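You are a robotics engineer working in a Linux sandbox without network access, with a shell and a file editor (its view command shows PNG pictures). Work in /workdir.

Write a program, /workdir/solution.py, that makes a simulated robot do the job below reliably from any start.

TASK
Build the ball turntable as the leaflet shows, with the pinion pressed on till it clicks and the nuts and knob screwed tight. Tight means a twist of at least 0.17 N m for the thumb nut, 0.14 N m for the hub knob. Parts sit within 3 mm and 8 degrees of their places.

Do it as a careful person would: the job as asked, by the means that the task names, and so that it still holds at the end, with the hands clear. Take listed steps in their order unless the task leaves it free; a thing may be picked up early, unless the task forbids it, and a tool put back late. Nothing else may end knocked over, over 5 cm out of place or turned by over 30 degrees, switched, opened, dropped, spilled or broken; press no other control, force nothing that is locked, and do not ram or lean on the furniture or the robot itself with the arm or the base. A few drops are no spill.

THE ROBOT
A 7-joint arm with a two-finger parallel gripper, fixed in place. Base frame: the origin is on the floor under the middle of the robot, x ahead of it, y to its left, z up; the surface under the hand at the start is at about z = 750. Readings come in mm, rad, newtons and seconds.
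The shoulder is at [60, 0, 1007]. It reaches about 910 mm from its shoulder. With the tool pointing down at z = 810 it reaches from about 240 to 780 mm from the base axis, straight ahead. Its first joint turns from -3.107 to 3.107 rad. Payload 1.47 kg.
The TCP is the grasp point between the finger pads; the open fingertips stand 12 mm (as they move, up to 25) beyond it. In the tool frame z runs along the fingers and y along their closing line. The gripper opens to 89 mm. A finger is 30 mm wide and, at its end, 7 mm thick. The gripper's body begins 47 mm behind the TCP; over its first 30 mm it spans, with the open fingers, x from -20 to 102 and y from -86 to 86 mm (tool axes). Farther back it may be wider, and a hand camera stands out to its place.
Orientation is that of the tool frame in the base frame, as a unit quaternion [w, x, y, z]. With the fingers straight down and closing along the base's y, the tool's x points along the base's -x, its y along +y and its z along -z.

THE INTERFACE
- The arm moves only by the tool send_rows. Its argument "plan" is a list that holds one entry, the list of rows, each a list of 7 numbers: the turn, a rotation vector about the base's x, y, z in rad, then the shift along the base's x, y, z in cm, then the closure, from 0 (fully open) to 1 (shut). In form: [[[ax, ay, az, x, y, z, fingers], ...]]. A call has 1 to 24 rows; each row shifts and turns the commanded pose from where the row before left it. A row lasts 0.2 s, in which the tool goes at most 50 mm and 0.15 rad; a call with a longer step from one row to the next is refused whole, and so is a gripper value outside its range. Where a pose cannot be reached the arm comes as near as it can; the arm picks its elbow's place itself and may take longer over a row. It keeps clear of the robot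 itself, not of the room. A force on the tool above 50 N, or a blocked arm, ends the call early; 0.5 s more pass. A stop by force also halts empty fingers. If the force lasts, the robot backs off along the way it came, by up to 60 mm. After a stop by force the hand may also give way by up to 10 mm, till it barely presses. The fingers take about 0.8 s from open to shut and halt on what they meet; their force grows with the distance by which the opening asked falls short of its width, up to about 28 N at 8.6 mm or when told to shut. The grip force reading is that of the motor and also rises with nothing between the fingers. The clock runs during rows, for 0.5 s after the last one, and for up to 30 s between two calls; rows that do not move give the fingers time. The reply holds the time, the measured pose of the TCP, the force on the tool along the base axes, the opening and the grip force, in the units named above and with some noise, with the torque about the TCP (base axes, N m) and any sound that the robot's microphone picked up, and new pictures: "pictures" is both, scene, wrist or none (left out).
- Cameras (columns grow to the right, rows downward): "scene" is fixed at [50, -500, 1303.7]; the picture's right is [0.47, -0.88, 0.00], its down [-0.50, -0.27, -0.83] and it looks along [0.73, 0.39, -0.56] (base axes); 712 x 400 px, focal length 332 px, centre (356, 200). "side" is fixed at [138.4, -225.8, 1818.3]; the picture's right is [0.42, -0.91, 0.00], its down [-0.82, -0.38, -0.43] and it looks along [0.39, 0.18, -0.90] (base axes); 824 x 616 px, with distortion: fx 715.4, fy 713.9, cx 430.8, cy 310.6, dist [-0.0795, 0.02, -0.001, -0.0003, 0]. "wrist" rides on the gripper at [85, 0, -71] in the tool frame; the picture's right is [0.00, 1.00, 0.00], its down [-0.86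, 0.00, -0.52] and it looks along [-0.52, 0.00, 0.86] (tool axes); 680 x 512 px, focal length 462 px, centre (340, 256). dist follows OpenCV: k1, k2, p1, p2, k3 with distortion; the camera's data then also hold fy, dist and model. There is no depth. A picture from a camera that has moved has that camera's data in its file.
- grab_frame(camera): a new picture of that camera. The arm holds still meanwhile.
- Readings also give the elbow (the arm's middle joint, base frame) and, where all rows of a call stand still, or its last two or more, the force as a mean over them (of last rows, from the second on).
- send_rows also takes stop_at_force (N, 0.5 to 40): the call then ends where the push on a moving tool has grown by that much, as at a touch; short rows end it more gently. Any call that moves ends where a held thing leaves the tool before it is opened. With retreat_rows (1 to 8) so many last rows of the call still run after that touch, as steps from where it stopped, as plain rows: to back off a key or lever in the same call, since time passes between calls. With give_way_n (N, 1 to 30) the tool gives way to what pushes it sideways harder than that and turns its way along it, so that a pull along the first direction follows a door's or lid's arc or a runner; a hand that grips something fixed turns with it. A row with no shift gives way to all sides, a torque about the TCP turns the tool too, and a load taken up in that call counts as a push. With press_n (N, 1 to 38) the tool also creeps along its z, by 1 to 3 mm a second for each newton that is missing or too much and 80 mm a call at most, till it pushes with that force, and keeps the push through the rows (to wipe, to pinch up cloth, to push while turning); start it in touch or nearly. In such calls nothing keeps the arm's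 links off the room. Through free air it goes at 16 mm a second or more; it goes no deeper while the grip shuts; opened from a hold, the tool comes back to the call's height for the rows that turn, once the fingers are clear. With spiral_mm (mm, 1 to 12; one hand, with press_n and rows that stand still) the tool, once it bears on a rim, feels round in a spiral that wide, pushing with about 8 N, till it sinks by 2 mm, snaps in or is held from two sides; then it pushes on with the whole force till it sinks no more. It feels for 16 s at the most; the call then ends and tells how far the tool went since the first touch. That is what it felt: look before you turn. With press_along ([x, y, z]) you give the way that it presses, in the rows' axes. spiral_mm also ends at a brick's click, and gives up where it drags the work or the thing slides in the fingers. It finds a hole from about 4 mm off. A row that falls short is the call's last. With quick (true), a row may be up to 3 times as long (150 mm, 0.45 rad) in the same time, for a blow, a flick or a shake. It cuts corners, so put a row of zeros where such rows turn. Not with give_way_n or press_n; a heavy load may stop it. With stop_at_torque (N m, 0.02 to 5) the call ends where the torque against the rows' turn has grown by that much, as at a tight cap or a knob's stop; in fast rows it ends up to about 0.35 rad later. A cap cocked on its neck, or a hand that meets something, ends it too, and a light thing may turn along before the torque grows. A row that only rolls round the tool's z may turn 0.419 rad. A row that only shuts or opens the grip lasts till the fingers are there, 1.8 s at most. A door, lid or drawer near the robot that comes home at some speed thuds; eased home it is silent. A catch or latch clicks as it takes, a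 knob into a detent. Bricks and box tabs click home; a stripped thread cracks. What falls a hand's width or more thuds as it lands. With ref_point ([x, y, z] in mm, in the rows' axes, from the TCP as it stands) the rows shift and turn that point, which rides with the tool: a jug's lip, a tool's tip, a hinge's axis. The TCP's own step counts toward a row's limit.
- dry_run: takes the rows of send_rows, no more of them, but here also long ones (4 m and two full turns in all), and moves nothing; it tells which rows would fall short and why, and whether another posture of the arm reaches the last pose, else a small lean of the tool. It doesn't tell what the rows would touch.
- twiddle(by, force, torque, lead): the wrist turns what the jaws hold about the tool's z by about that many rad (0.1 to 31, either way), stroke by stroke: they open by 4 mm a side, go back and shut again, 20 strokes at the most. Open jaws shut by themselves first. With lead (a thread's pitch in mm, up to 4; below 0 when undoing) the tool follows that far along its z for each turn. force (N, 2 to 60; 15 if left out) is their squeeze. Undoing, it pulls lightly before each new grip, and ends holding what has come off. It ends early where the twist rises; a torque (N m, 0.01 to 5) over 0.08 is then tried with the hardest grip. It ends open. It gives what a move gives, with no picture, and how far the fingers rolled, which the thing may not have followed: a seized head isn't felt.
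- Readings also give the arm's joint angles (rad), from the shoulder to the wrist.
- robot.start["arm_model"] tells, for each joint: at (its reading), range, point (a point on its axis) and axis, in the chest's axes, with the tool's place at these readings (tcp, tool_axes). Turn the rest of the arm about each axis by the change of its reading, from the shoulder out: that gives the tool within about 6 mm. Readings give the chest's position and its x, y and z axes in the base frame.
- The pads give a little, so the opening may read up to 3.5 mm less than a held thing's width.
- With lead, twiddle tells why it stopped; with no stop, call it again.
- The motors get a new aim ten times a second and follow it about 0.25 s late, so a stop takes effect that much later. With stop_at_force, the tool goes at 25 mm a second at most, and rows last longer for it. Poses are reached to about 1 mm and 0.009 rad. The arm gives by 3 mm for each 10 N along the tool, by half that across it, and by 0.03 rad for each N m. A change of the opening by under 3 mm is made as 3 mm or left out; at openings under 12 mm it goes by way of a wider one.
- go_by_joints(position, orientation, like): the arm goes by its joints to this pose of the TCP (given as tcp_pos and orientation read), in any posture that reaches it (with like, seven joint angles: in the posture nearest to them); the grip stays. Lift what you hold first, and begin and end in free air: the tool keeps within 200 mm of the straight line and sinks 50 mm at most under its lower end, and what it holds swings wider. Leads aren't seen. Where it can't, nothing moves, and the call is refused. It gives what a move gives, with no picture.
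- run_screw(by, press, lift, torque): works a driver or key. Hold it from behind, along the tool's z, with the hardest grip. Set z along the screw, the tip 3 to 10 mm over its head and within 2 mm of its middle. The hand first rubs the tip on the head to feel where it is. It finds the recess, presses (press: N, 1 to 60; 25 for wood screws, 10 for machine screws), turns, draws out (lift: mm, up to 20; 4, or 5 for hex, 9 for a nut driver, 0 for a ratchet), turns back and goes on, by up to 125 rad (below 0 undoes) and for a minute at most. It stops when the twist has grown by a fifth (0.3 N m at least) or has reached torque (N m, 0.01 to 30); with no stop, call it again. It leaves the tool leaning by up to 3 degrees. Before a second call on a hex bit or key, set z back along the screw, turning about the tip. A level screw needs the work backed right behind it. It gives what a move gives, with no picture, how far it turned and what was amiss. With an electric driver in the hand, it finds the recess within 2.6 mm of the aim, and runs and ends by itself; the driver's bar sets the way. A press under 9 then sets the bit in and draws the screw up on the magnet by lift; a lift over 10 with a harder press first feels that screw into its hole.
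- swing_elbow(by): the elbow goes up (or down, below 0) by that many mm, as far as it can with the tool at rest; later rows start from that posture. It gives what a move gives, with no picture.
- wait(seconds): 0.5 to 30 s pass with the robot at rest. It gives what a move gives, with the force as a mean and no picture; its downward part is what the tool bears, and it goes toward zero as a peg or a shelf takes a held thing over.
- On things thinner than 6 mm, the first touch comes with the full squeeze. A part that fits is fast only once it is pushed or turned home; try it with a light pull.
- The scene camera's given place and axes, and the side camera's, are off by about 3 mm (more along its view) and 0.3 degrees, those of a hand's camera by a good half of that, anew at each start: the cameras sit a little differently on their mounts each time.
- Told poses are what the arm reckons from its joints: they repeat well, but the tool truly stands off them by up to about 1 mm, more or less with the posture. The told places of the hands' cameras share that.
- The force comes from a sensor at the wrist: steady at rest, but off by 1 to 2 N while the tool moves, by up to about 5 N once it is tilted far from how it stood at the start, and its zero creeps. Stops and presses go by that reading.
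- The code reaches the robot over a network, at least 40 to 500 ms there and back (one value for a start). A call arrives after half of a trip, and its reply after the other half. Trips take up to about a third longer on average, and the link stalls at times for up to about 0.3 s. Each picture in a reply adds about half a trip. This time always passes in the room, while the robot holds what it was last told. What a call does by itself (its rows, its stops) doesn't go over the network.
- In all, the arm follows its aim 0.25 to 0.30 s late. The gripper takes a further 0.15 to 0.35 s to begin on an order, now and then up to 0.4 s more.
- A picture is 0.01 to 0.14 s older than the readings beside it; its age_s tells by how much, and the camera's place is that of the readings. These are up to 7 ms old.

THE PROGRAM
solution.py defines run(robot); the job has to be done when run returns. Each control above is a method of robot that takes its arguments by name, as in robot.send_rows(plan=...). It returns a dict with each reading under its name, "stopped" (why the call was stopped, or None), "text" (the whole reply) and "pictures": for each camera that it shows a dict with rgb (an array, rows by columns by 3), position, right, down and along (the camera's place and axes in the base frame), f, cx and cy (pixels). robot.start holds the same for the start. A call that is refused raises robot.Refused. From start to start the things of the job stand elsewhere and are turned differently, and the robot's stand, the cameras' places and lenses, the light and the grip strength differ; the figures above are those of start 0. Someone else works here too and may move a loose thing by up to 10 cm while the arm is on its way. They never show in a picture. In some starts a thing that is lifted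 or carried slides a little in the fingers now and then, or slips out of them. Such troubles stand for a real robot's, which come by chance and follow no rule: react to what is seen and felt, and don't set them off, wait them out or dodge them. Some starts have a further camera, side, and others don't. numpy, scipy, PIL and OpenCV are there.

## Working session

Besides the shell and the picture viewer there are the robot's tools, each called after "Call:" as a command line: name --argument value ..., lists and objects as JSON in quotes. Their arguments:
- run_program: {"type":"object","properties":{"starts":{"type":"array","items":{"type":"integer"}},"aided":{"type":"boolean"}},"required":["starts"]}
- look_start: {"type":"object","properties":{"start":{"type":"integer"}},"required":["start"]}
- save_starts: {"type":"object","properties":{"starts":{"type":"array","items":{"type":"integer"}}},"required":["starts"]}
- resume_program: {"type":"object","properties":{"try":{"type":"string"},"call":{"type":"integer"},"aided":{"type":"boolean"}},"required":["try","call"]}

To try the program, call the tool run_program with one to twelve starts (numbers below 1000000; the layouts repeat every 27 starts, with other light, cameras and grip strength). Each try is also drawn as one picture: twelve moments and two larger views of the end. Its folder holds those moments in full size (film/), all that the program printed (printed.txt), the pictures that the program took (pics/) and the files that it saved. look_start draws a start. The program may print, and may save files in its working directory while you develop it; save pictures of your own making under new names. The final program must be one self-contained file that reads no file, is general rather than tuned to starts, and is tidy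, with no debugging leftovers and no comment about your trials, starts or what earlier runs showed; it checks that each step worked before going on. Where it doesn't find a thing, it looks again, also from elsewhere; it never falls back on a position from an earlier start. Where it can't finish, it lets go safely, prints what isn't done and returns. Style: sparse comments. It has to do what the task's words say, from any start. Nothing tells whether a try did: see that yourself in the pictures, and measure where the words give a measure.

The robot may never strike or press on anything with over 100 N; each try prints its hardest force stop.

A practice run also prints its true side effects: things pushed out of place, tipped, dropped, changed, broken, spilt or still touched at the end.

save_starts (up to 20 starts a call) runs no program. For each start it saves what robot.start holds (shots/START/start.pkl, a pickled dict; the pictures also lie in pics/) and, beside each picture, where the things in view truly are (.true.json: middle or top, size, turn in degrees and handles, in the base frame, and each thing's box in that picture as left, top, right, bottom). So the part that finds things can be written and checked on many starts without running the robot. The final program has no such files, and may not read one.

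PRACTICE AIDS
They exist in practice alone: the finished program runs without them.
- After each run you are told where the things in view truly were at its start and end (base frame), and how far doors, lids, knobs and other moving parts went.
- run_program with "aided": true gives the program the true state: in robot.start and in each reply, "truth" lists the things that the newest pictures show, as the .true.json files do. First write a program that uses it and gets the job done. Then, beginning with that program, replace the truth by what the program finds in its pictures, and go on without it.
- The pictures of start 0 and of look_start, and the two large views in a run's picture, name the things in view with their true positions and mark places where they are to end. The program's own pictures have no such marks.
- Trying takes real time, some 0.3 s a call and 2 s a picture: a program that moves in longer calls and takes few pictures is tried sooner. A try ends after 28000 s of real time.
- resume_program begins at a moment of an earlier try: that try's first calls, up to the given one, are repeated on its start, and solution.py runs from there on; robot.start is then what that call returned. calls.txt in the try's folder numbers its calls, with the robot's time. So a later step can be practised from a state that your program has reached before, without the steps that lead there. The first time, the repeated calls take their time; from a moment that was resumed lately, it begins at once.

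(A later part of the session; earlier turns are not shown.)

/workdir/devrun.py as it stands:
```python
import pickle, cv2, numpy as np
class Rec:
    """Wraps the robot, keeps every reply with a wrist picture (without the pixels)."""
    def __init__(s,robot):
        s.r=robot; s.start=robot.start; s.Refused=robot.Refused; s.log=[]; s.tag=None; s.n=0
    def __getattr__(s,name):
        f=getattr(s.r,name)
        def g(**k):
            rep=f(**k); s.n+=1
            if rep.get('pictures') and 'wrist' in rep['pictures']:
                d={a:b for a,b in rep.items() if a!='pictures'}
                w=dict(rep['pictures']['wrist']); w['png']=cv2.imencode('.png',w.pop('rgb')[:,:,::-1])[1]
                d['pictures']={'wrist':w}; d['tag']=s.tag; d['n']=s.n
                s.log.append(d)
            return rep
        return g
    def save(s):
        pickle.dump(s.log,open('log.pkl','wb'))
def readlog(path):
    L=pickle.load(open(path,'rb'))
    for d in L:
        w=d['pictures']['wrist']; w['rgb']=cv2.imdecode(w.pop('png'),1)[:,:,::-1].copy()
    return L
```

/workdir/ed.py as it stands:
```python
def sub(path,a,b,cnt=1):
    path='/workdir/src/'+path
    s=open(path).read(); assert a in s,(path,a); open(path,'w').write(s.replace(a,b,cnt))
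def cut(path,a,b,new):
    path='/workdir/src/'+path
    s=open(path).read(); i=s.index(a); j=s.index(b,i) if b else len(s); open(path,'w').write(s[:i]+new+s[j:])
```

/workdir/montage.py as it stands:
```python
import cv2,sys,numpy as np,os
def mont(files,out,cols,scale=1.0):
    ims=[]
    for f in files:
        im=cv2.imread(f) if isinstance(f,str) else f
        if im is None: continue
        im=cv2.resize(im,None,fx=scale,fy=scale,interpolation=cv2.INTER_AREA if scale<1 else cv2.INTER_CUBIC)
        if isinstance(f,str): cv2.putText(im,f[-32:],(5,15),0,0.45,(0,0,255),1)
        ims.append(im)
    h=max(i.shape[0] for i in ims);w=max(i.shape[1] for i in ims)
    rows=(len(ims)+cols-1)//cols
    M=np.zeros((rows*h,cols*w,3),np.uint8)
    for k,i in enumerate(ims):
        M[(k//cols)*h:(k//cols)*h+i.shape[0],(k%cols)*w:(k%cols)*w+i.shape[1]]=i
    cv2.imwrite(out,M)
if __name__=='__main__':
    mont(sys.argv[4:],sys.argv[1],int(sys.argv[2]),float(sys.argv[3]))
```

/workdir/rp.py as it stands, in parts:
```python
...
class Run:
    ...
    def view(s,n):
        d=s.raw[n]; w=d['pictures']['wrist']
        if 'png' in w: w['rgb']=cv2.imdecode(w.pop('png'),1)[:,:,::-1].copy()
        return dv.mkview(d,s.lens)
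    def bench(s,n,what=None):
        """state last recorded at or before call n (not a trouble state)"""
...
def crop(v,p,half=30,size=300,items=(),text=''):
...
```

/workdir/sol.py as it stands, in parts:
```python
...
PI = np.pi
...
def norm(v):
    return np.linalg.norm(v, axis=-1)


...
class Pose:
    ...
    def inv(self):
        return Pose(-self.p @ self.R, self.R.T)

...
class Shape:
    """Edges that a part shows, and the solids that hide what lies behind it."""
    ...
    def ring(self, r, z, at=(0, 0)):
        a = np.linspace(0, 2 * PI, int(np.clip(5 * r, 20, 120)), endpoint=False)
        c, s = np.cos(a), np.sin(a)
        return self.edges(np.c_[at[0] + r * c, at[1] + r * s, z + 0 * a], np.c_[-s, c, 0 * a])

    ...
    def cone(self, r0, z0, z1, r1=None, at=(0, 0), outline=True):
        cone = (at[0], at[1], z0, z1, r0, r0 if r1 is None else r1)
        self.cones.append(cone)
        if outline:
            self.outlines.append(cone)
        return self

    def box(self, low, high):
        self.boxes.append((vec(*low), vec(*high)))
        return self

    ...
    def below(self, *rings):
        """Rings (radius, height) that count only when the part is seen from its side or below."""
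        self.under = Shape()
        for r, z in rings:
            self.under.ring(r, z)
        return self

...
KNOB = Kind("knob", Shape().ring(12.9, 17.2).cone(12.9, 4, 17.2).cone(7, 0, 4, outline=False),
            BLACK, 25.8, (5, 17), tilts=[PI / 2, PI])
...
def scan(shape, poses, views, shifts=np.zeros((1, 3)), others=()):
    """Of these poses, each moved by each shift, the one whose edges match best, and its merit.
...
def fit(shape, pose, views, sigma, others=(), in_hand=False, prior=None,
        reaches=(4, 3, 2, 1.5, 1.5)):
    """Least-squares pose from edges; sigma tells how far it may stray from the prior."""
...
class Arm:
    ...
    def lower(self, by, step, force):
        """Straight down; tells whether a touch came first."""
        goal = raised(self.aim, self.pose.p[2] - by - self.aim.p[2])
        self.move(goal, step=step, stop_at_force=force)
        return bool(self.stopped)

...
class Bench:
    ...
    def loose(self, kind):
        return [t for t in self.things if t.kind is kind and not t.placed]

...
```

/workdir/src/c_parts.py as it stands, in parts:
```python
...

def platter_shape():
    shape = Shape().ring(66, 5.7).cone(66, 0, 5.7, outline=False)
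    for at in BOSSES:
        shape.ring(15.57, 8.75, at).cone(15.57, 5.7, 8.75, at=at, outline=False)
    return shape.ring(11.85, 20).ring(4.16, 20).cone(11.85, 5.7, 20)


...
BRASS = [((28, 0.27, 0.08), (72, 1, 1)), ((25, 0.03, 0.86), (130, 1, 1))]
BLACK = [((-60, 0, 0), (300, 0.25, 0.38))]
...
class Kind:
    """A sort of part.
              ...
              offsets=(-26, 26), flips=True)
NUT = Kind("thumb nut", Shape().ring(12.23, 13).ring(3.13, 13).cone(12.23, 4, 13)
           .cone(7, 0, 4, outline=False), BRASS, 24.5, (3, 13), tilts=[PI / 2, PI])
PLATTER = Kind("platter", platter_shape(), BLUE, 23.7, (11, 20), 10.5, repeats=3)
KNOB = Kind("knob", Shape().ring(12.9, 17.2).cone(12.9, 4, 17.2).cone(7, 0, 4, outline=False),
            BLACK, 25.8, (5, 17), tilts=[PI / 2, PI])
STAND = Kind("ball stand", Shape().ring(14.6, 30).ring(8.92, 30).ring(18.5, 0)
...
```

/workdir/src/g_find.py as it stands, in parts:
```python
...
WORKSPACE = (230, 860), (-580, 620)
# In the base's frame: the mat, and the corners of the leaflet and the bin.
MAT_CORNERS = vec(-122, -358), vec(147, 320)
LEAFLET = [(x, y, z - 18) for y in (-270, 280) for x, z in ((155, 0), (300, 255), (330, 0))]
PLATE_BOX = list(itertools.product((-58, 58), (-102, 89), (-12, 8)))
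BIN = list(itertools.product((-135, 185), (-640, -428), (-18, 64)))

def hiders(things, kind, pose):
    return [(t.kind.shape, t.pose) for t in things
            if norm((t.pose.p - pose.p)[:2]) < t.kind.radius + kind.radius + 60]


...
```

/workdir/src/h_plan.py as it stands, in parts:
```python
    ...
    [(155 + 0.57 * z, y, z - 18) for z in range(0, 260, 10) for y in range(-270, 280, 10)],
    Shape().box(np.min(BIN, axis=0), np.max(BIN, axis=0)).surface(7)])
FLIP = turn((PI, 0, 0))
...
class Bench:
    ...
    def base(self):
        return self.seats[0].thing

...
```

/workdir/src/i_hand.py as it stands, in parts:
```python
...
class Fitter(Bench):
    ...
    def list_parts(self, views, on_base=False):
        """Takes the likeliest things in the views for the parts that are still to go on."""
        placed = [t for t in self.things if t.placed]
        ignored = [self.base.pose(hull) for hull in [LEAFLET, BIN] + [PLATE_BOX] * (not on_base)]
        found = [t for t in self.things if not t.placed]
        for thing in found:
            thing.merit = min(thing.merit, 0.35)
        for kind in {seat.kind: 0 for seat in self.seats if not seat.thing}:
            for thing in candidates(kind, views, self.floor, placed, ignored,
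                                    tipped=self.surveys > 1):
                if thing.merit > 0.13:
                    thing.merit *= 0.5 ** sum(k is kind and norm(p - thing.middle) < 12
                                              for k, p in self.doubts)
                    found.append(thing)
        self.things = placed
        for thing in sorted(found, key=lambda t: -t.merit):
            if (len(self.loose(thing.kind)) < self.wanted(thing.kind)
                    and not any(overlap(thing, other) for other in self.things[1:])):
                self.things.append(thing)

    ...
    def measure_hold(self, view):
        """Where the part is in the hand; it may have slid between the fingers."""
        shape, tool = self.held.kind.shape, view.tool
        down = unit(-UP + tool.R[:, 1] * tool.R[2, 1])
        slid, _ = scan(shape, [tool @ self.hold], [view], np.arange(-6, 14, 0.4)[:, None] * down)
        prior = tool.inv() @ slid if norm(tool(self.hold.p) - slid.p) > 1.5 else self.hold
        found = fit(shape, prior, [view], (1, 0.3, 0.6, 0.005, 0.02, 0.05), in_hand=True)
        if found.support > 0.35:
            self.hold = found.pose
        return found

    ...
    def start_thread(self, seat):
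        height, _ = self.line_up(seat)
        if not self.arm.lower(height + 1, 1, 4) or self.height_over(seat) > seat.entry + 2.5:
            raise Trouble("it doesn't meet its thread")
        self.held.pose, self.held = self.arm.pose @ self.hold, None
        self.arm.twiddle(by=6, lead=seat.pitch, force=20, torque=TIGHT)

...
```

View /workdir/pics/x.png

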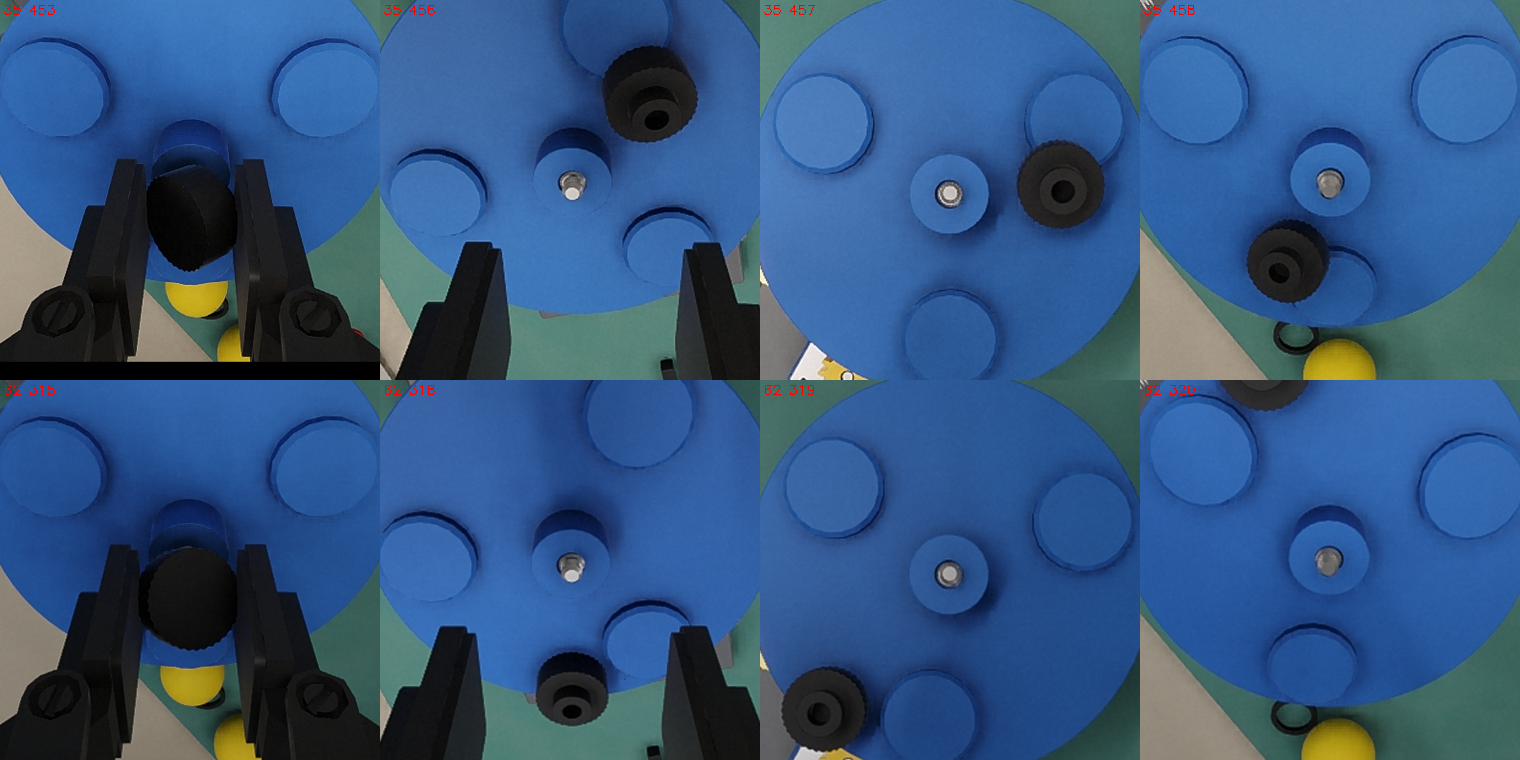

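```bash
cd /workdir && cat > e.py <<'E'
from ed import *
sub('c_parts.py','''NUT = Kind("thumb nut", Shape().ring(12.23, 13).ring(3.13, 13).cone(12.23, 4, 13)
           .cone(7, 0, 4, outline=False), BRASS, 24.5, (3, 13), tilts=[PI / 2, PI])''',
'''NUT = Kind("thumb nut", knurled_shape(12.23, 4.2, 13, 3.13).ring(3.13, 13), BRASS, 24.5, (3, 13),
           tilts=[PI / 2, PI])''')
sub('c_parts.py','''KNOB = Kind("knob", Shape().ring(12.9, 17.2).cone(12.9, 4, 17.2).cone(7, 0, 4, outline=False),
            BLACK, 25.8, (5, 17), tilts=[PI / 2, PI])''',
'''KNOB = Kind("knob", knurled_shape(12.9, 6.8, 17.2, 3.4), BLACK, 25.8, (5, 17), tilts=[PI / 2, PI])''')
sub('c_parts.py','''def platter_shape():''','''def knurled_shape(r, collar, top, bore):
    shape = Shape().ring(r, top).ring(r, collar).cone(r, collar, top)
    return shape.cone(7, 0, collar, outline=False).below((7, 0), (bore, 0))


def platter_shape():''')
cut('i_hand.py','        slid, _ = scan(shape, [tool @ self.hold]','        found = fit(shape, prior, [view], (1, 0.3','''        (_, same), (slid, merit) = (
            scan(shape, [tool @ self.hold], [view], np.arange(*span, 0.4)[:, None] * down)
            for span in ((-1.2, 1.3), (-6, 14)))
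        prior = tool.inv() @ slid if merit > same + 0.06 else self.hold
''')
sub('i_hand.py','if not self.arm.lower(height + 1, 1, 4) or','if not self.arm.lower(height + 8, 1, 4) or')
sub('g_find.py','''# In the base's frame: the mat, and the corners of the leaflet and the bin.''','''# In the base's frame: the mat, and the corners of the leaflet, the bin and the wall's foot.''')
sub('g_find.py','''

def hiders(''','''WALL = list(itertools.product((-400, 420), (-850, -650), (-18,)))


def hiders(''')
sub('h_plan.py','''    Shape().box(np.min(BIN''','''    [(x, -635, z) for x in range(-400, 420, 15) for z in range(-18, 600, 15)],
    Shape().box(np.min(BIN''')
sub('i_hand.py','''        ignored = [self.base.pose(hull) for hull in [LEAFLET, BIN] + [PLATE_BOX] * (not on_base)]''',
'''        ignored = [self.base.pose(hull)
                   for hull in [LEAFLET, BIN, WALL] + [PLATE_BOX] * (not on_base)]''')
E
python3 e.py; sh mk.sh; cat > t7.py <<'E'
# replay measure_hold on logged runs
from rp import *
import glob,collections
S=collections.defaultdict(list)
for d in sum((sorted(glob.glob(f'runs/{x}_start*')) for x in sys.argv[1:]),[]):
    run,s=d[5:8],int(d.split('start')[1]); r=Run(run,s)
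    prev=None
    for i,st in enumerate(r.states):
        if st['what']=='take': pass
        if st['what']=='measure_hold' and st['n'] in r.raw:
            b=r.bench(st['n'],'measure_hold'); v=r.view(st['n']); old=Pose(*st['hold'])
            p=r.states[i-1]
            if not p['hold']: continue
            b.hold=start=Pose(*p['hold'])
            f=Fitter.measure_hold(b,v); k=b.held.kind.name
            S[k].append(f.support)
            if norm(f.pose.p-old.p)>0.7 or norm(f.pose.p-start.p)>1.5 or f.support<0.45: print(run,s,st['n'],k,'prior',start.p.round(1),'logged',old.p.round(1),'new',f.pose.p.round(1),round(f.support,2),f.count)
        r.raw.pop(st['n']-12,None)
for k in S: print(k,np.percentile(S[k],[0,5,25,50]).round(2),len(S[k]))
E
python3 t7.py 015 018 019 | cut -c1-150
```

```text
1588 sol.py
015 0 76 pinion prior [-8.2 -0.  30. ] logged [-8.6 -0.1 29.8] new [-8.3 -0.1 27.6] 0.93 61
015 0 77 pinion prior [-8.6 -0.1 29.8] logged [-8.6 -0.1 29.8] new [-8.6 -0.1 27.8] 1.0 61
015 0 82 pinion prior [-8.6 -0.1 29.8] logged [-8.6 -0.1 29.8] new [-8.6 -0.1 27.8] 1.0 61
015 0 84 pinion prior [-8.6 -0.1 29.8] logged [-8.6  0.  29.7] new [-8.6  0.  27.7] 0.98 59
015 0 287 ball stand prior [-1.7  0.1 40. ] logged [-2.7  0.1 41.3] new [-2.7  0.1 41.3] 0.5 151
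015 0 302 ball prior [-1.3 -0.  34.7] logged [-1.4  0.  34.9] new [-1.4  0.  34.9] 0.42 64
015 0 318 ball prior [-0.3  0.  34.4] logged [-0.3  0.  34.3] new [-0.3  0.  34.3] 0.38 63
015 0 329 ball prior [-1.1 -0.  34.6] logged [-1.5  0.  34.5] new [-1.5  0.  34.5] 0.41 63
015 0 331 ball prior [-1.5  0.  34.5] logged [-1.5  0.  30.2] new [-1.9  0.  30.7] 0.44 61
015 10 58 pinion prior [-7.4  0.  27.6] logged [-7.6 -0.  27.5] new [-4.4 -0.  22.8] 0.85 54
015 10 59 pinion prior [-7.6 -0.  27.5] logged [-7.6 -0.  27.6] new [-7.6 -0.  25.6] 0.98 56
015 10 66 pinion prior [-7.6 -0.  27.6] logged [-7.7 -0.  27.6] new [-7.7 -0.  25.6] 0.98 56
015 14 58 pinion prior [-6.1  0.  29.5] logged [-6.3  0.  29.5] new [-6.1  0.  27.2] 0.98 59
015 14 59 pinion prior [-6.3  0.  29.5] logged [-6.3  0.  29.4] new [-6.3  0.  27.4] 0.92 60
015 14 64 pinion prior [-6.3  0.  29.4] logged [-6.3  0.  29.4] new [-6.3  0.  27.4] 0.95 60
015 14 66 pinion prior [-6.3  0.  29.4] logged [-6.3  0.  29.4] new [-6.3  0.  27.4] 0.93 60
015 2 29 motor prior [ 0.3  0.1 38. ] logged [ 0.3  0.1 40.3] new [ 0.4  0.1 40.3] 0.81 186
015 2 63 pinion prior [-6.3 -0.  30.5] logged [-6.7  0.1 30.2] new [-6.1  0.1 27.6] 0.95 56
015 2 64 pinion prior [-6.7  0.1 30.2] logged [-6.8  0.1 30.1] new [-6.7  0.1 28.1] 0.96 56
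015 2 67 pinion prior [-6.8  0.1 30.1] logged [-6.9  0.1 30.1] new [-6.8  0.1 28.1] 0.98 56
015 2 69 pinion prior [-6.9  0.1 30.1] logged [-7.1  0.  30.1] new [-6.8  0.  27.9] 0.96 56
015 21 62 pinion prior [-1.1  0.  35.7] logged [-1.1  0.  35.8] new [-1.9  0.  35.3] 0.76 63
015 21 63 pinion prior [-1.1  0.  35.8] logged [-1.1  0.1 35.8] new [-1.8  0.  35.5] 0.57 63
015 21 67 pinion prior [-1.1  0.1 35.8] logged [-1.2  0.1 35.9] new [-0.8  0.1 33.9] 0.9 62
015 21 188 platter prior [-0.8 -0.  36.4] logged [-0.8 -0.  36.4] new [-1.7  0.1 36.7] 0.32 346
015 21 190 platter prior [-0.8 -0.  36.4] logged [-0.8 -0.  36.4] new [-1.9  0.1 36.9] 0.33 346
015 21 195 platter prior [-0.8 -0.  36.4] logged [-1.9  0.  37. ] new [-1.9  0.  37. ] 0.39 346
015 21 303 ball prior [-0.8  0.  34.1] logged [-1.3 -0.  36.8] new [-0.6 -0.  34.2] 0.08 62
015 21 304 ball prior [-1.3 -0.  36.8] logged [-1.4 -0.1 36.8] new [-1.4 -0.1 36.8] 0.41 64
015 23 67 pinion prior [ 1.5  0.  36.1] logged [ 1.1  0.  36. ] new [ 4.1 -0.  30.8] 0.7 60
015 23 68 pinion prior [ 1.1  0.  36. ] logged [ 1.   0.  36.1] new [ 1.2  0.  33.8] 0.9 62
015 23 77 pinion prior [ 1.   0.  36.1] logged [ 1.  0. 36.] new [ 1.  0. 34.] 0.92 62
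015 23 98 big gear prior [-0.   0.1 44.2] logged [ 0.2  0.1 46.7] new [-0.1  0.1 44.2] 0.4 173
015 25 67 pinion prior [-6.5 -0.  28.4] logged [-6.5 -0.  28.4] new [-6.5 -0.  26.4] 0.98 58
015 25 68 pinion prior [-6.5 -0.  28.4] logged [-6.5 -0.  28.4] new [-6.5 -0.  26.4] 0.98 58
015 25 72 pinion prior [-6.5 -0.  28.4] logged [-6.5 -0.  28.3] new [-6.5 -0.  26.3] 0.97 58
015 25 74 pinion prior [-6.5 -0.  28.3] logged [-6.5 -0.  28.4] new [-6.5 -0.  26.4] 0.93 58
015 25 279 ball prior [-0.5  0.  33.7] logged [-0.8 -0.  33.6] new [-0.8 -0.  33.6] 0.4 62
015 25 280 ball prior [-0.8 -0.  33.6] logged [-0.7 -0.1 33.5] new [-0.7 -0.1 33.5] 0.43 61
015 25 293 ball prior [-0.4  0.  33.7] logged [-1.4 -0.  34.7] new [-1.4 -0.  34.7] 0.41 63
015 25 305 ball prior [ 0.1  0.  33.1] logged [-0.7  0.1 33.9] new [-0.7  0.1 33.9] 0.42 62
015 3 75 pinion prior [-6.4  0.  28.8] logged [-6.2  0.  28.9] new [-6.5  0.  27.2] 1.0 58
015 3 76 pinion prior [-6.2  0.  28.9] logged [-6.2  0.  29. ] new [-6.2  0.  27. ] 0.97 58
015 3 82 pinion prior [-6.2  0.  29. ] logged [-6.2 -0.  29. ] new [-6.2 -0.  27. ] 0.9 58
015 3 169 thumb nut prior [-1.4 -0.  31.8] logged [-1.6 -0.  34.4] new [-1.   0.  33.9] 0.86 99
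015 54 35 bearing prior [-1.2  0.1 25.2] logged [-0.7  0.  18.8] new [-0.7  0.  18.8] 0.68 118
015 8 59 pinion prior [-0.3  0.  35.1] logged [-0.2  0.1 35. ] new [-0.1  0.1 32.9] 0.88 60
015 8 60 pinion prior [-0.2  0.1 35. ] logged [-0.2  0.1 34.8] new [-0.1  0.1 32.8] 0.87 60
015 8 66 pinion prior [-0.2  0.1 34.8] logged [-0.2  0.1 34.8] new [-0.4  0.1 33.1] 0.88 60
018 48 44 motor prior [ 0.4  0.  37.8] logged [ 0.6  0.  41.1] new [ 0.4  0.  41.3] 0.89 186
018 48 56 motor prior [ 0.1 -0.  40.5] logged [ 0.1 -0.  42.9] new [-0.2 -0.  42.3] 0.37 188
018 48 397 ball prior [ 0.6 -0.  33.9] logged [ 0.6 -0.1 34.3] new [ 0.6 -0.1 34.3] 0.38 58
018 48 398 ball prior [ 0.6 -0.1 34.3] logged [ 0.5 -0.1 34.6] new [ 0.4 -0.1 28.6] 0.18 56
018 48 416 ball prior [-0.7  0.  34. ] logged [-0.8 -0.  34. ] new [-0.8 -0.  34. ] 0.43 58
018 48 417 ball prior [-0.8 -0.  34. ] logged [-0.8 -0.  33.8] new [-0.8  0.  28.2] 0.21 56
018 48 430 ball prior [-0.7 -0.  34. ] logged [-0.9  0.  34.2] new [-0.9  0.  34.2] 0.44 59
018 48 431 ball prior [-0.9  0.  34.2] logged [-0.8  0.  34.2] new [-0.8  0.  34.2] 0.43 58
019 35 152 spacer tube prior [15.7  0.  55.3] logged [19.4  0.2 52.8] new [19.4  0.2 52.8] 0.53 133
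019 35 162 spacer tube prior [19.5  0.7 53. ] logged [17.7  0.4 50.3] new [17.7  0.4 50.3] 0.46 140
019 35 240 thumb nut prior [-1.   0.  33.2] logged [-1.  -0.  34.7] new [-0.3 -0.  33.9] 0.95 95
019 35 284 knob prior [ 7.1  0.  32.9] logged [ 7.   0.  43.3] new [ 6.9  0.  32.8] 0.7 77
019 35 285 knob prior [ 7.   0.  43.3] logged [ 6.7  0.1 43.3] new [ 6.6  0.1 43.3] 0.3 93
019 35 289 knob prior [ 6.7  0.1 43.3] logged [ 6.6  0.  43.4] new [ 6.6  0.  43.4] 0.3 93
019 35 305 knob prior [ 0.4 -0.1 29.4] logged [ 0.5 -0.  39.8] new [ 0.5  0.  29.3] 0.87 68
019 35 311 knob prior [ 0.5 -0.  39.8] logged [ 0.4 -0.  39.8] new [ 0.4  0.  39.8] 0.3 94
019 35 329 knob prior [ 0.8  0.  30.3] logged [ 0.8 -0.1 40.1] new [ 0.5 -0.1 30. ] 0.41 83
019 35 331 knob prior [ 0.8 -0.1 40.1] logged [ 0.9 -0.1 40. ] new [ 0.8 -0.1 40. ] 0.3 109
019 35 336 knob prior [ 0.9 -0.1 40. ] logged [ 0.9 -0.1 39.9] new [ 0.9 -0.1 39.9] 0.29 109
019 35 351 knob prior [-0.9 -0.  29.8] logged [-0.7 -0.1 39. ] new [-1.4 -0.1 29.6] 0.41 85
019 35 352 knob prior [-0.7 -0.1 39. ] logged [-0.7 -0.1 39. ] new [-0.7 -0.1 38.9] 0.24 108
019 35 357 knob prior [-0.7 -0.1 39. ] logged [-0.6 -0.1 38.9] new [-0.6 -0.1 38.9] 0.34 109
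019 35 372 knob prior [-2.4  0.  29.6] logged [-2.4 -0.1 39.5] new [-2.6 -0.2 29.4] 0.42 81
019 35 373 knob prior [-2.4 -0.1 39.5] logged [-2.3 -0.2 39.4] new [-2.3 -0.3 39.5] 0.27 105
019 35 381 knob prior [-2.3 -0.2 39.4] logged [-2.2 -0.3 39.4] new [-2.2 -0.3 39.4] 0.3 105
019 35 400 knob prior [ 0.3 -0.  30.6] logged [ 0.5  0.  39.2] new [-0.4  0.1 30.5] 0.38 86
019 35 401 knob prior [ 0.5  0.  39.2] logged [ 0.5  0.  39.2] new [ 0.3  0.  39.1] 0.24 107
019 35 406 knob prior [ 0.5  0.  39.2] logged [ 0.4  0.  39.1] new [ 0.4 -0.  39.1] 0.29 108
019 35 425 knob prior [ 0.8 -0.  31.1] logged [ 0.8 -0.  31.1] new [ 0.3 -0.  31.1] 0.3 69
019 35 426 knob prior [ 0.8 -0.  31.1] logged [ 0.7  0.  40.3] new [ 0.2  0.  31. ] 0.34 67
019 35 431 knob prior [ 0.7  0.  40.3] logged [ 0.7  0.  40.3] new [ 0.7  0.1 40.2] 0.24 93
019 35 446 knob prior [ 0.   0.  29.9] logged [ 0.   0.  29.9] new [-0.2  0.  29.6] 0.28 68
019 35 447 knob prior [ 0.   0.  29.9] logged [ 0.   0.  29.9] new [-0.3  0.  29.7] 0.34 68
019 35 453 knob prior [ 0.   0.  29.9] logged [ 0.   0.  29.9] new [ 0.3 -0.1 38.4] 0.47 87
019 62 256 knob prior [ 7. -0. 33.] logged [ 6.9 -0.  43. ] new [ 6.6 -0.  33. ] 0.64 78
019 62 257 knob prior [ 6.9 -0.  43. ] logged [ 6.8 -0.  43. ] new [ 6.8 -0.  43. ] 0.35 105
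019 62 263 knob prior [ 6.8 -0.  43. ] logged [ 6.8 -0.1 43. ] new [ 6.8 -0.1 43. ] 0.31 104
019 62 278 knob prior [-1.1  0.  34.6] logged [-1.1  0.  34.6] new [-1.2 -0.1 34.6] 0.19 95
019 62 279 knob prior [-1.1  0.  34.6] logged [-1.1  0.  34.6] new [-1.4 -0.1 34.5] 0.23 95
019 62 288 knob prior [-1.1  0.  34.6] logged [-1.1  0.  34.6] new [-1.2 -0.1 34.6] 0.17 95
019 62 306 knob prior [ 0.9  0.  30.7] logged [ 0.9  0.  30.7] new [ 0.7  0.1 30.5] 0.41 85
019 62 308 knob prior [ 0.9  0.  30.7] logged [ 0.9  0.  30.7] new [ 0.8  0.1 30.5] 0.38 85
019 62 315 knob prior [ 0.9  0.  30.7] logged [ 0.9  0.  30.7] new [ 0.9  0.1 30.6] 0.41 85
bearing [0.57 0.67 0.79 0.89] 71
motor [0.37 0.77 0.82 0.85] 56
double gear [0.66 0.67 0.7  0.75] 55
pinion [0.53 0.63 0.9  0.95] 45
big gear [0.4  0.81 0.88 0.97] 39
spacer tube [0.46 0.51 0.65 0.79] 81
bridge [0.8  0.83 0.86 0.96] 31
thumb nut [0.58 0.8  0.84 0.88] 87
platter [0.32 0.33 0.62 0.66] 21
knob [0.17 0.23 0.3  0.38] 45
ball stand [0.5  0.53 0.66 0.74] 36
ball [0.08 0.17 0.4  0.42] 20
```

```bash
cd /workdir && cat > v.py <<'E'
from rp import *
ims=[]
for run,s,ns in (('019',35,(323,324,329,425)),('019',62,(272,273,278,306)),('018',48,(397,398)),('015',21,(303,188))):
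    r=Run(run,s)
    for n in ns:
        if n not in r.raw: n=min(r.raw,key=lambda k:abs(k-n))
        v=r.view(n); b=r.bench(n)
        st=[x for x in r.states if x['n']==n and x['what'] in('measure_hold','measure')][-1]
        b=r.bench(n,st['what'])
        if b.held: items=[(b.held.kind.shape,v.tool@b.hold)]; p=items[0][1](b.held.kind.middle)
        else: t=b.loose(KNOB)[0]; items=[(KNOB.shape,t.pose)]; p=t.middle
        ims.append(crop(v,p,35 if n!=188 else 75,380,items,text=f'{s} {n}'))
mont(ims,'pics/x.png',4)
E
python3 v.py; sed -n '/#311/,/#329/p' runs/019_start35/log.txt | cut -c1-130
```

```text
  #311  19  pic t=986 [405.5 106.4 803.2] F [0.4 1.4 0.6] gap 26.0  
    hold [ 0.4 -0.  39.8] sup 0.43 n 65 world [405.4 106.9 763.4] t[ 0.  -0.1] y-90.0
  #312  1   t=987 [405.4 105.6 796.5] F [0.7 1.4 0.6] gap 26.0  
    lined up, height 6.7 drop 0 tool [405.4 105.6 796.5] t[0.2 0. ] y-74.9 INV
  #313  6 stop_at=3  t=988 [405.6 106.3 787.4] F [0.5 1.4 0.6] gap 26.0  
  #314  2   t=990 [405.7 106.2 787.5] F [0.5 1.4 0.7] gap 34.4  
  #315  3   t=991 [405.3 106.2 799.4] F [0.6 1.2 0.7] gap 34.4  
  #316  3  pic t=993 [405.5 105.7 827.5] F [0.4 1.5 0.4] gap 34.4  
  #317  12  pic t=996 [581.2  89.5 933.3] F [0.6 1.5 0.8] gap 88.7  
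  #318  24   t=1002 [585.  137.9 949.7] F [0.7 1.5 0.4] gap 88.7  
  #319  9  pic t=1004 [586.9 150.6 949.6] F [0.5 1.2 0.7] gap 88.7  
    at_seat knob [-1.6  0.3 -2. ] [578.4 139.4 856.9] t[0. 0.] y0.3 m 0.00
  #320  5   t=1006 [ 586.3  150.5 1050.6] F [0.3 1.5 0.6] gap 88.7  
  #321 go_by_joints    t=1010 [ 492.2  123.3 1057.2] F [0.8 1.3 0.5] gap 88.7  
  #322  24   t=1016 [380.9 151.1 963.6] F [0.1 1.3 0.3] gap 88.7  
  #323  5  pic t=1018 [381.4 150.7 823.2] F [0.5 1.5 0.5] gap 88.7  
    meas knob [402.6 107.8 748.7] t[-0. -0.] y-89.9 m 0.59
    plan [402.6 107.8 779.1] t[-0. -0.] y60.1 INV 43.8 
  #324  15  pic t=1022 [403.3 108.4 801.4] F [0.4 1.4 0.7] gap 43.7  
    meas knob [402.6 107.8 750.3] t[0. 0.] y-89.9 m 0.49
    plan [402.6 107.8 780.7] t[0. 0.] y60.1 INV 43.8 
  #325  1   t=1024 [403.2 108.5 802.7] F [0.3 1.4 0.6] gap 43.7  
  #326  3 stop_at=6  t=1026 [403.1 108.5 780.6] F [0.4 1.6 0.8] gap 43.7  
  #327  2   t=1028 [403.1 108.5 780.6] F [0.4 1.6 0.8] gap 27.3  
  #328  2 stop_at=15  t=1029 [403.2 108.2 790.2] F [0.3 1.5 0.5] gap 27.3  
  #329  3  pic t=1030 [403.7 108.5 805.7] F [0.6 1.4 0.5] gap 27.3  
```

View /workdir/pics/x.png

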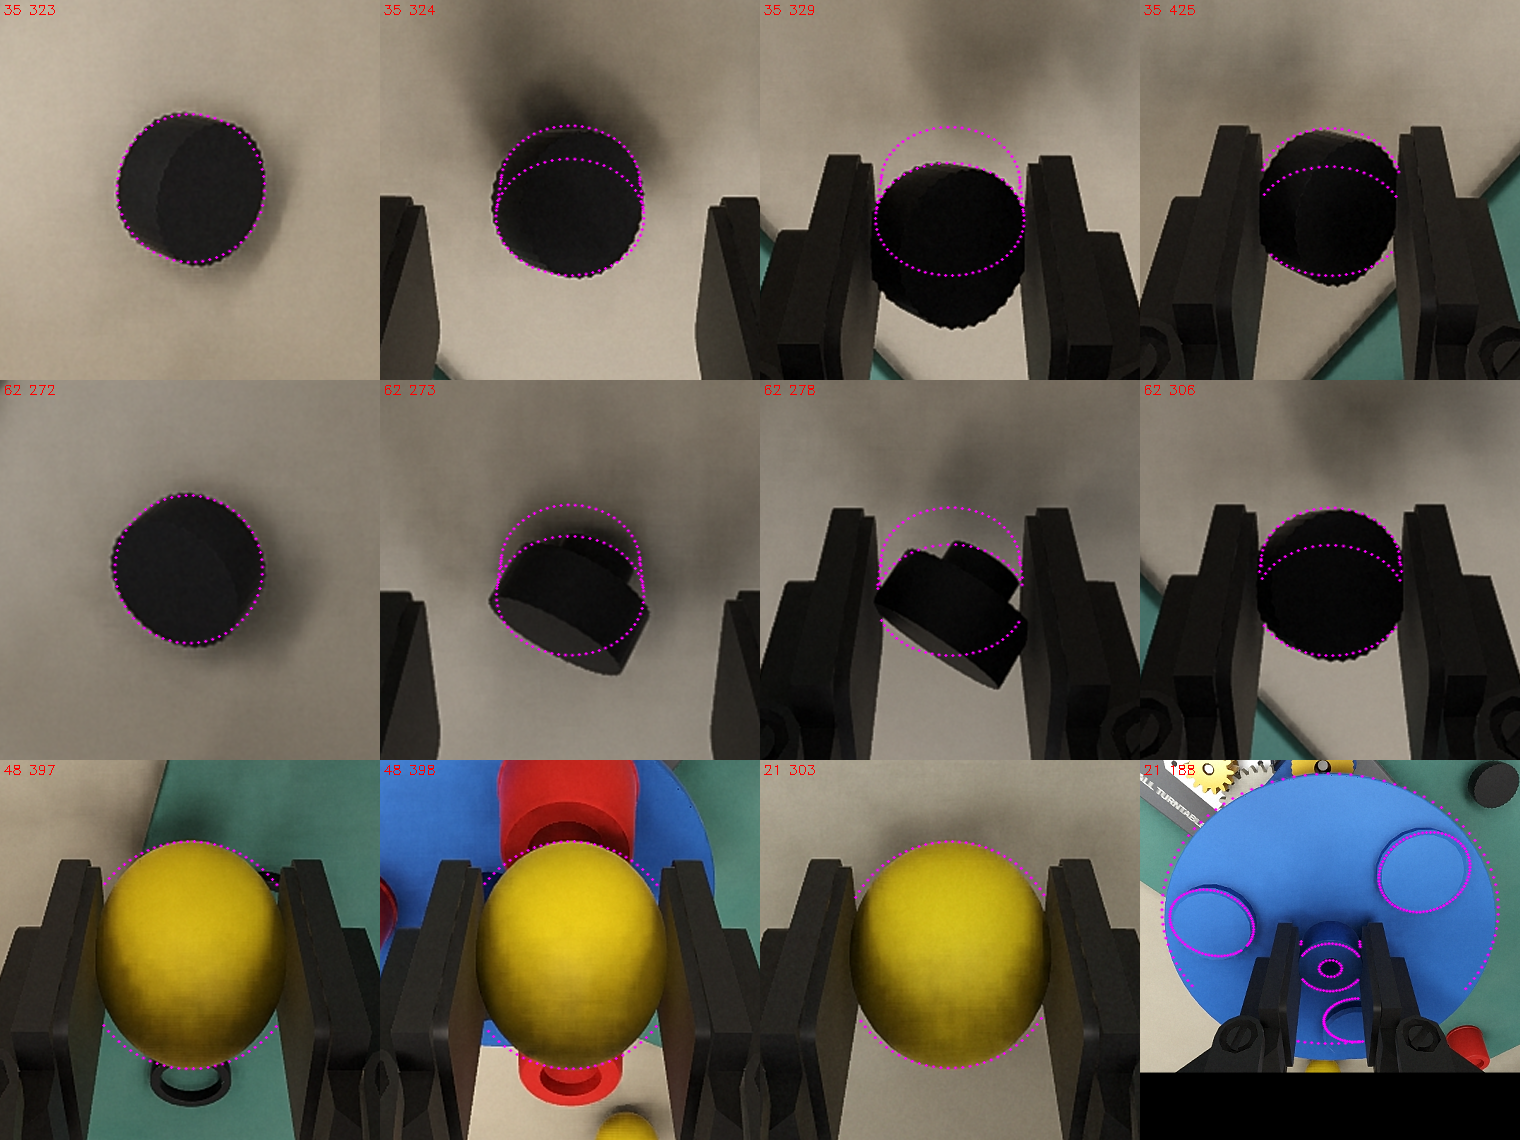

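```bash
cd /workdir && for f in runs/01[589]_*/log.txt; do grep -B3 "twiddle  by=6" $f | grep "hold\|twiddle\|pic" | awk -v f=$f '{printf "%s ", substr($0,1,95)} /twiddle/{print ""}' | sed 's/  */ /g; s/F \[[^]]*\]//; s/sup.*world[^#]*//; s/by=6.*t=[0-9]*//' ; done | cut -c1-170
```

```text
 #177 2 pic t=415 [536.8 -15.4 857.4]  gap 24.0 hold [ 1.1 0. 33.6] #178 twiddle  [537.6 -13.8 856.7] F [-0.3 0.2 -0.3 
 #194 2 pic t=585 [622.2 -13. 856.5]  gap 24.0 hold [-1.3 0. 32.6] #195 twiddle  [621.3 -14.4 855.3] F [-0.5 0.1 -0.2 
 #242 2 pic t=827 [576.9 -64.9 896.5]  gap 26.0 hold [ 5.8 0. 30.7] #243 twiddle  [580.5 -60.7 895.1] F [-0.6 0.3 -0. 
 #167 2 pic t=413 [538.4 -13.4 855.8]  gap 25.0 hold [-0.3 0. 30.9] #168 twiddle  [538.2 -13.4 854.7] F [-0.2 -0.4 0.6 
 #189 2 pic t=621 [622.2 -13.5 857.9]  gap 25.0 hold [ 0.5 -0. 33.2] #190 twiddle  [622.1 -13. 857.2] F [-0.5 -0.1 0.3 
 #150 2 pic t=436 [588.5 88.4 857.6]  gap 24.5 hold [-1.3 0. 33.3] #151 twiddle  [587.5 87. 856.7] F [ 0. -0.7 -0.4 
 #169 2 pic t=618 [671.5 87.3 858.2]  gap 24.5 hold [ 0.3 -0.1 33.7] #170 twiddle  [671.5 86.9 857.8] F [-0.5 -0.8 -0.4 
 #213 2 pic t=854 [629.3 39.6 898.4]  gap 25.9 hold [ 1. 0. 33.9] #214 twiddle  [629.9 41.2 897.8] F [ 0. -0.8 -0. 
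 #168 2 pic t=384 [538.5 87.5 858.2]  gap 24.1 hold [-0.2 0. 33.5] #169 twiddle  [538.4 87.1 857.2] F [ 0. 0.2 -0.4 
 #163 2 pic t=388 [537.5 -62.3 857.4]  gap 24.8 hold [ 0. 0. 33.1] #164 twiddle  [537.6 -62.2 856.6] F [-0.3 0. -0.1 
 #182 2 pic t=560 [621.4 -62.8 857.5]  gap 23.9 hold [ 0.7 -0. 33.1] #183 twiddle  [621.6 -62.2 856.5] F [-0.8 -0.1 -0.5 
 #219 2 pic t=765 [ 576.3 -114.3 897.8]  gap 25.9 hold [ 5.7 -0. 32.7] #220 twiddle  [ 579.5 -108.5 896.7] F [-0.5 0.6 
 #169 2 pic t=484 [538. 187.7 857.7]  gap 24.1 hold [-1.6 -0. 34.4] #170 twiddle  [537.6 186.9 857.3] F [-0.7 -0.2 -0.1 
 #162 2 pic t=424 [538. 185.7 857.3]  gap 23.9 hold [-0.1 0.1 33.5] #163 twiddle  [538.1 186. 856.8] F [-0.8 0.3 -0.7 
 #246 2 pic t=681 [589.1 87.2 857.9]  gap 24.5 hold [-1.5 0. 33.6] #247 twiddle  [588.7 86.2 857. ] F [-0.2 0.4 -0.5 
 #279 2 pic t=880 [672.6 86. 854.1]  gap 24.5 hold [-0.3 -0. 30. ] #280 twiddle  [672.7 86.2 853.6] F [ 0. 0.3 -0.6 
 #322 2 pic t=1094 [630.7 39.8 900.2]  gap 25.9 hold [-0.4 0.1 35. ] #323 twiddle  [630.8 39.9 899.4] F [ 0.2 0.6 -0 
 #216 2 pic t=517 [538. 186.6 854.7]  gap 24.8 hold [-0.5 0. 30.9] #217 twiddle  [537.9 186.6 854. ] F [ 0.1 0.7 -0.1 
 #246 2 pic t=707 [622.3 186.8 859.2]  gap 23.9 hold [-0.7 -0.1 34.9] #247 twiddle  [621.2 186.1 860.5] F [0.3 0.9 0.8] g 
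 #453 2 pic t=1330 [579.8 138.6 892.7]  gap 25.7 hold [ 0.3 -0.2 37.9] #454 twiddle  [573.6 139.9 894. ] F [0.4 1.3 0.7] 
 #193 2 pic t=424 [537.1 185.8 856.9]  gap 24.8 hold [ 0.7 -0. 33. ] #194 twiddle  [537.2 186.6 855.9] F [0.1 0.1 0.6] g 
 #219 2 pic t=605 [621.6 186.6 857.5]  gap 24.8 hold [ 0.8 -0.1 33.1] #220 twiddle  [621.6 186.3 857. ] F [0.4 0.1 0.9] g 
 #315 2 pic t=929 [579.3 139.1 895.8]  gap 27.5 hold [ 0.9 -0. 41. ] #316 twiddle  [579.3 139.3 895.9] F [-0.1 0.3 0. 
```

```bash
cd /workdir && for f in runs/*/log.txt; do grep -H "left the tool\|slipped out\|thud" $f | cut -c1-210 | sed 's/runs\///; s/\/log.txt//; s/  */ /g; s/F \[[^]]*\]//' ; done | head -50
```

```text
008_start0: #32 send_rows 3 {'pictures': 'wrist'} t=73 [397. 334.7 811.8]  M [-0.08 -0.01 0. ] gap 28.8 g 1.1 STOP stopped in row 3: the held thing left the tool; the commande
010_start0: #32 send_rows 3 {'pictures': 'wrist'} t=73 [395.9 335.5 811.8]  M [-0.07 0.02 -0.02] gap 28.0 g 1.7 STOP stopped in row 3: the held thing left the tool; cp is now the m
013_start54: #179 send_rows 12 {'pictures': 'wrist'} t=788 [ 640.3 -134.9 930. ]  M [ 0. -0.01 0.01] gap 0.0 g 22.7 STOP stopped in row 8: the held thing left the tool; cp is
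015_start0: #208 23 pic t=747 [ 639.2 -212.3 922.8]  gap 0.0 STOP row 5: the held thing left the tool 
015_start0:TROUBLE in check_grip it slipped out of the fingers
015_start2: #152 4 pic t=372 [682.9 -24.7 814.9]  gap 0.0 STOP row 4: the held thing left the tool 
015_start2:TROUBLE in check_grip it slipped out of the fingers
015_start21: #286 2 t=1163 [ 441.7 -280.7 783.6]  gap 38.9 STOP row 2: the held thing left the tool 
015_start21:TROUBLE in check_grip it slipped out of the fingers
015_start21: #288 21 pic t=1170 [ 526.9 -276.6 1100.2]  gap 88.7 heard=thud
015_start21: #323 2 t=1270 [515.2 -46.8 789.2]  gap 38.0 STOP row 2: the held thing left the tool 
015_start21:TROUBLE in check_grip it slipped out of the fingers
015_start21: #325 24 t=1278 [ 526.5 -277.2 1100.4]  gap 88.7 heard=thud, thud, thud
015_start21: #345 2 t=1342 [ 450.7 -275.7 783.9]  gap 38.3 STOP row 2: the held thing left the tool 
015_start21:TROUBLE in check_grip it slipped out of the fingers
015_start21: #347 13 pic t=1348 [ 526.5 -276.8 1100.8]  gap 88.7 heard=thud
015_start21: #348 7 pic t=1350 [ 526.6 -141.5 1091.3]  gap 88.7 heard=thud, thud
016_start4: #16 3 pic t=52 [731.6 61.3 800.1]  gap 0.0 STOP row 1: the held thing left the tool 
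016_start4:TROUBLE in check_grip it slipped out of the fingers
016_start4:FAILED it slipped out of the fingers
018_start48: #225 3 pic t=614 [732. 114.4 811.6]  gap 0.0 STOP row 3: the held thing left the tool 
018_start48:TROUBLE in check_grip it slipped out of the fingers
```

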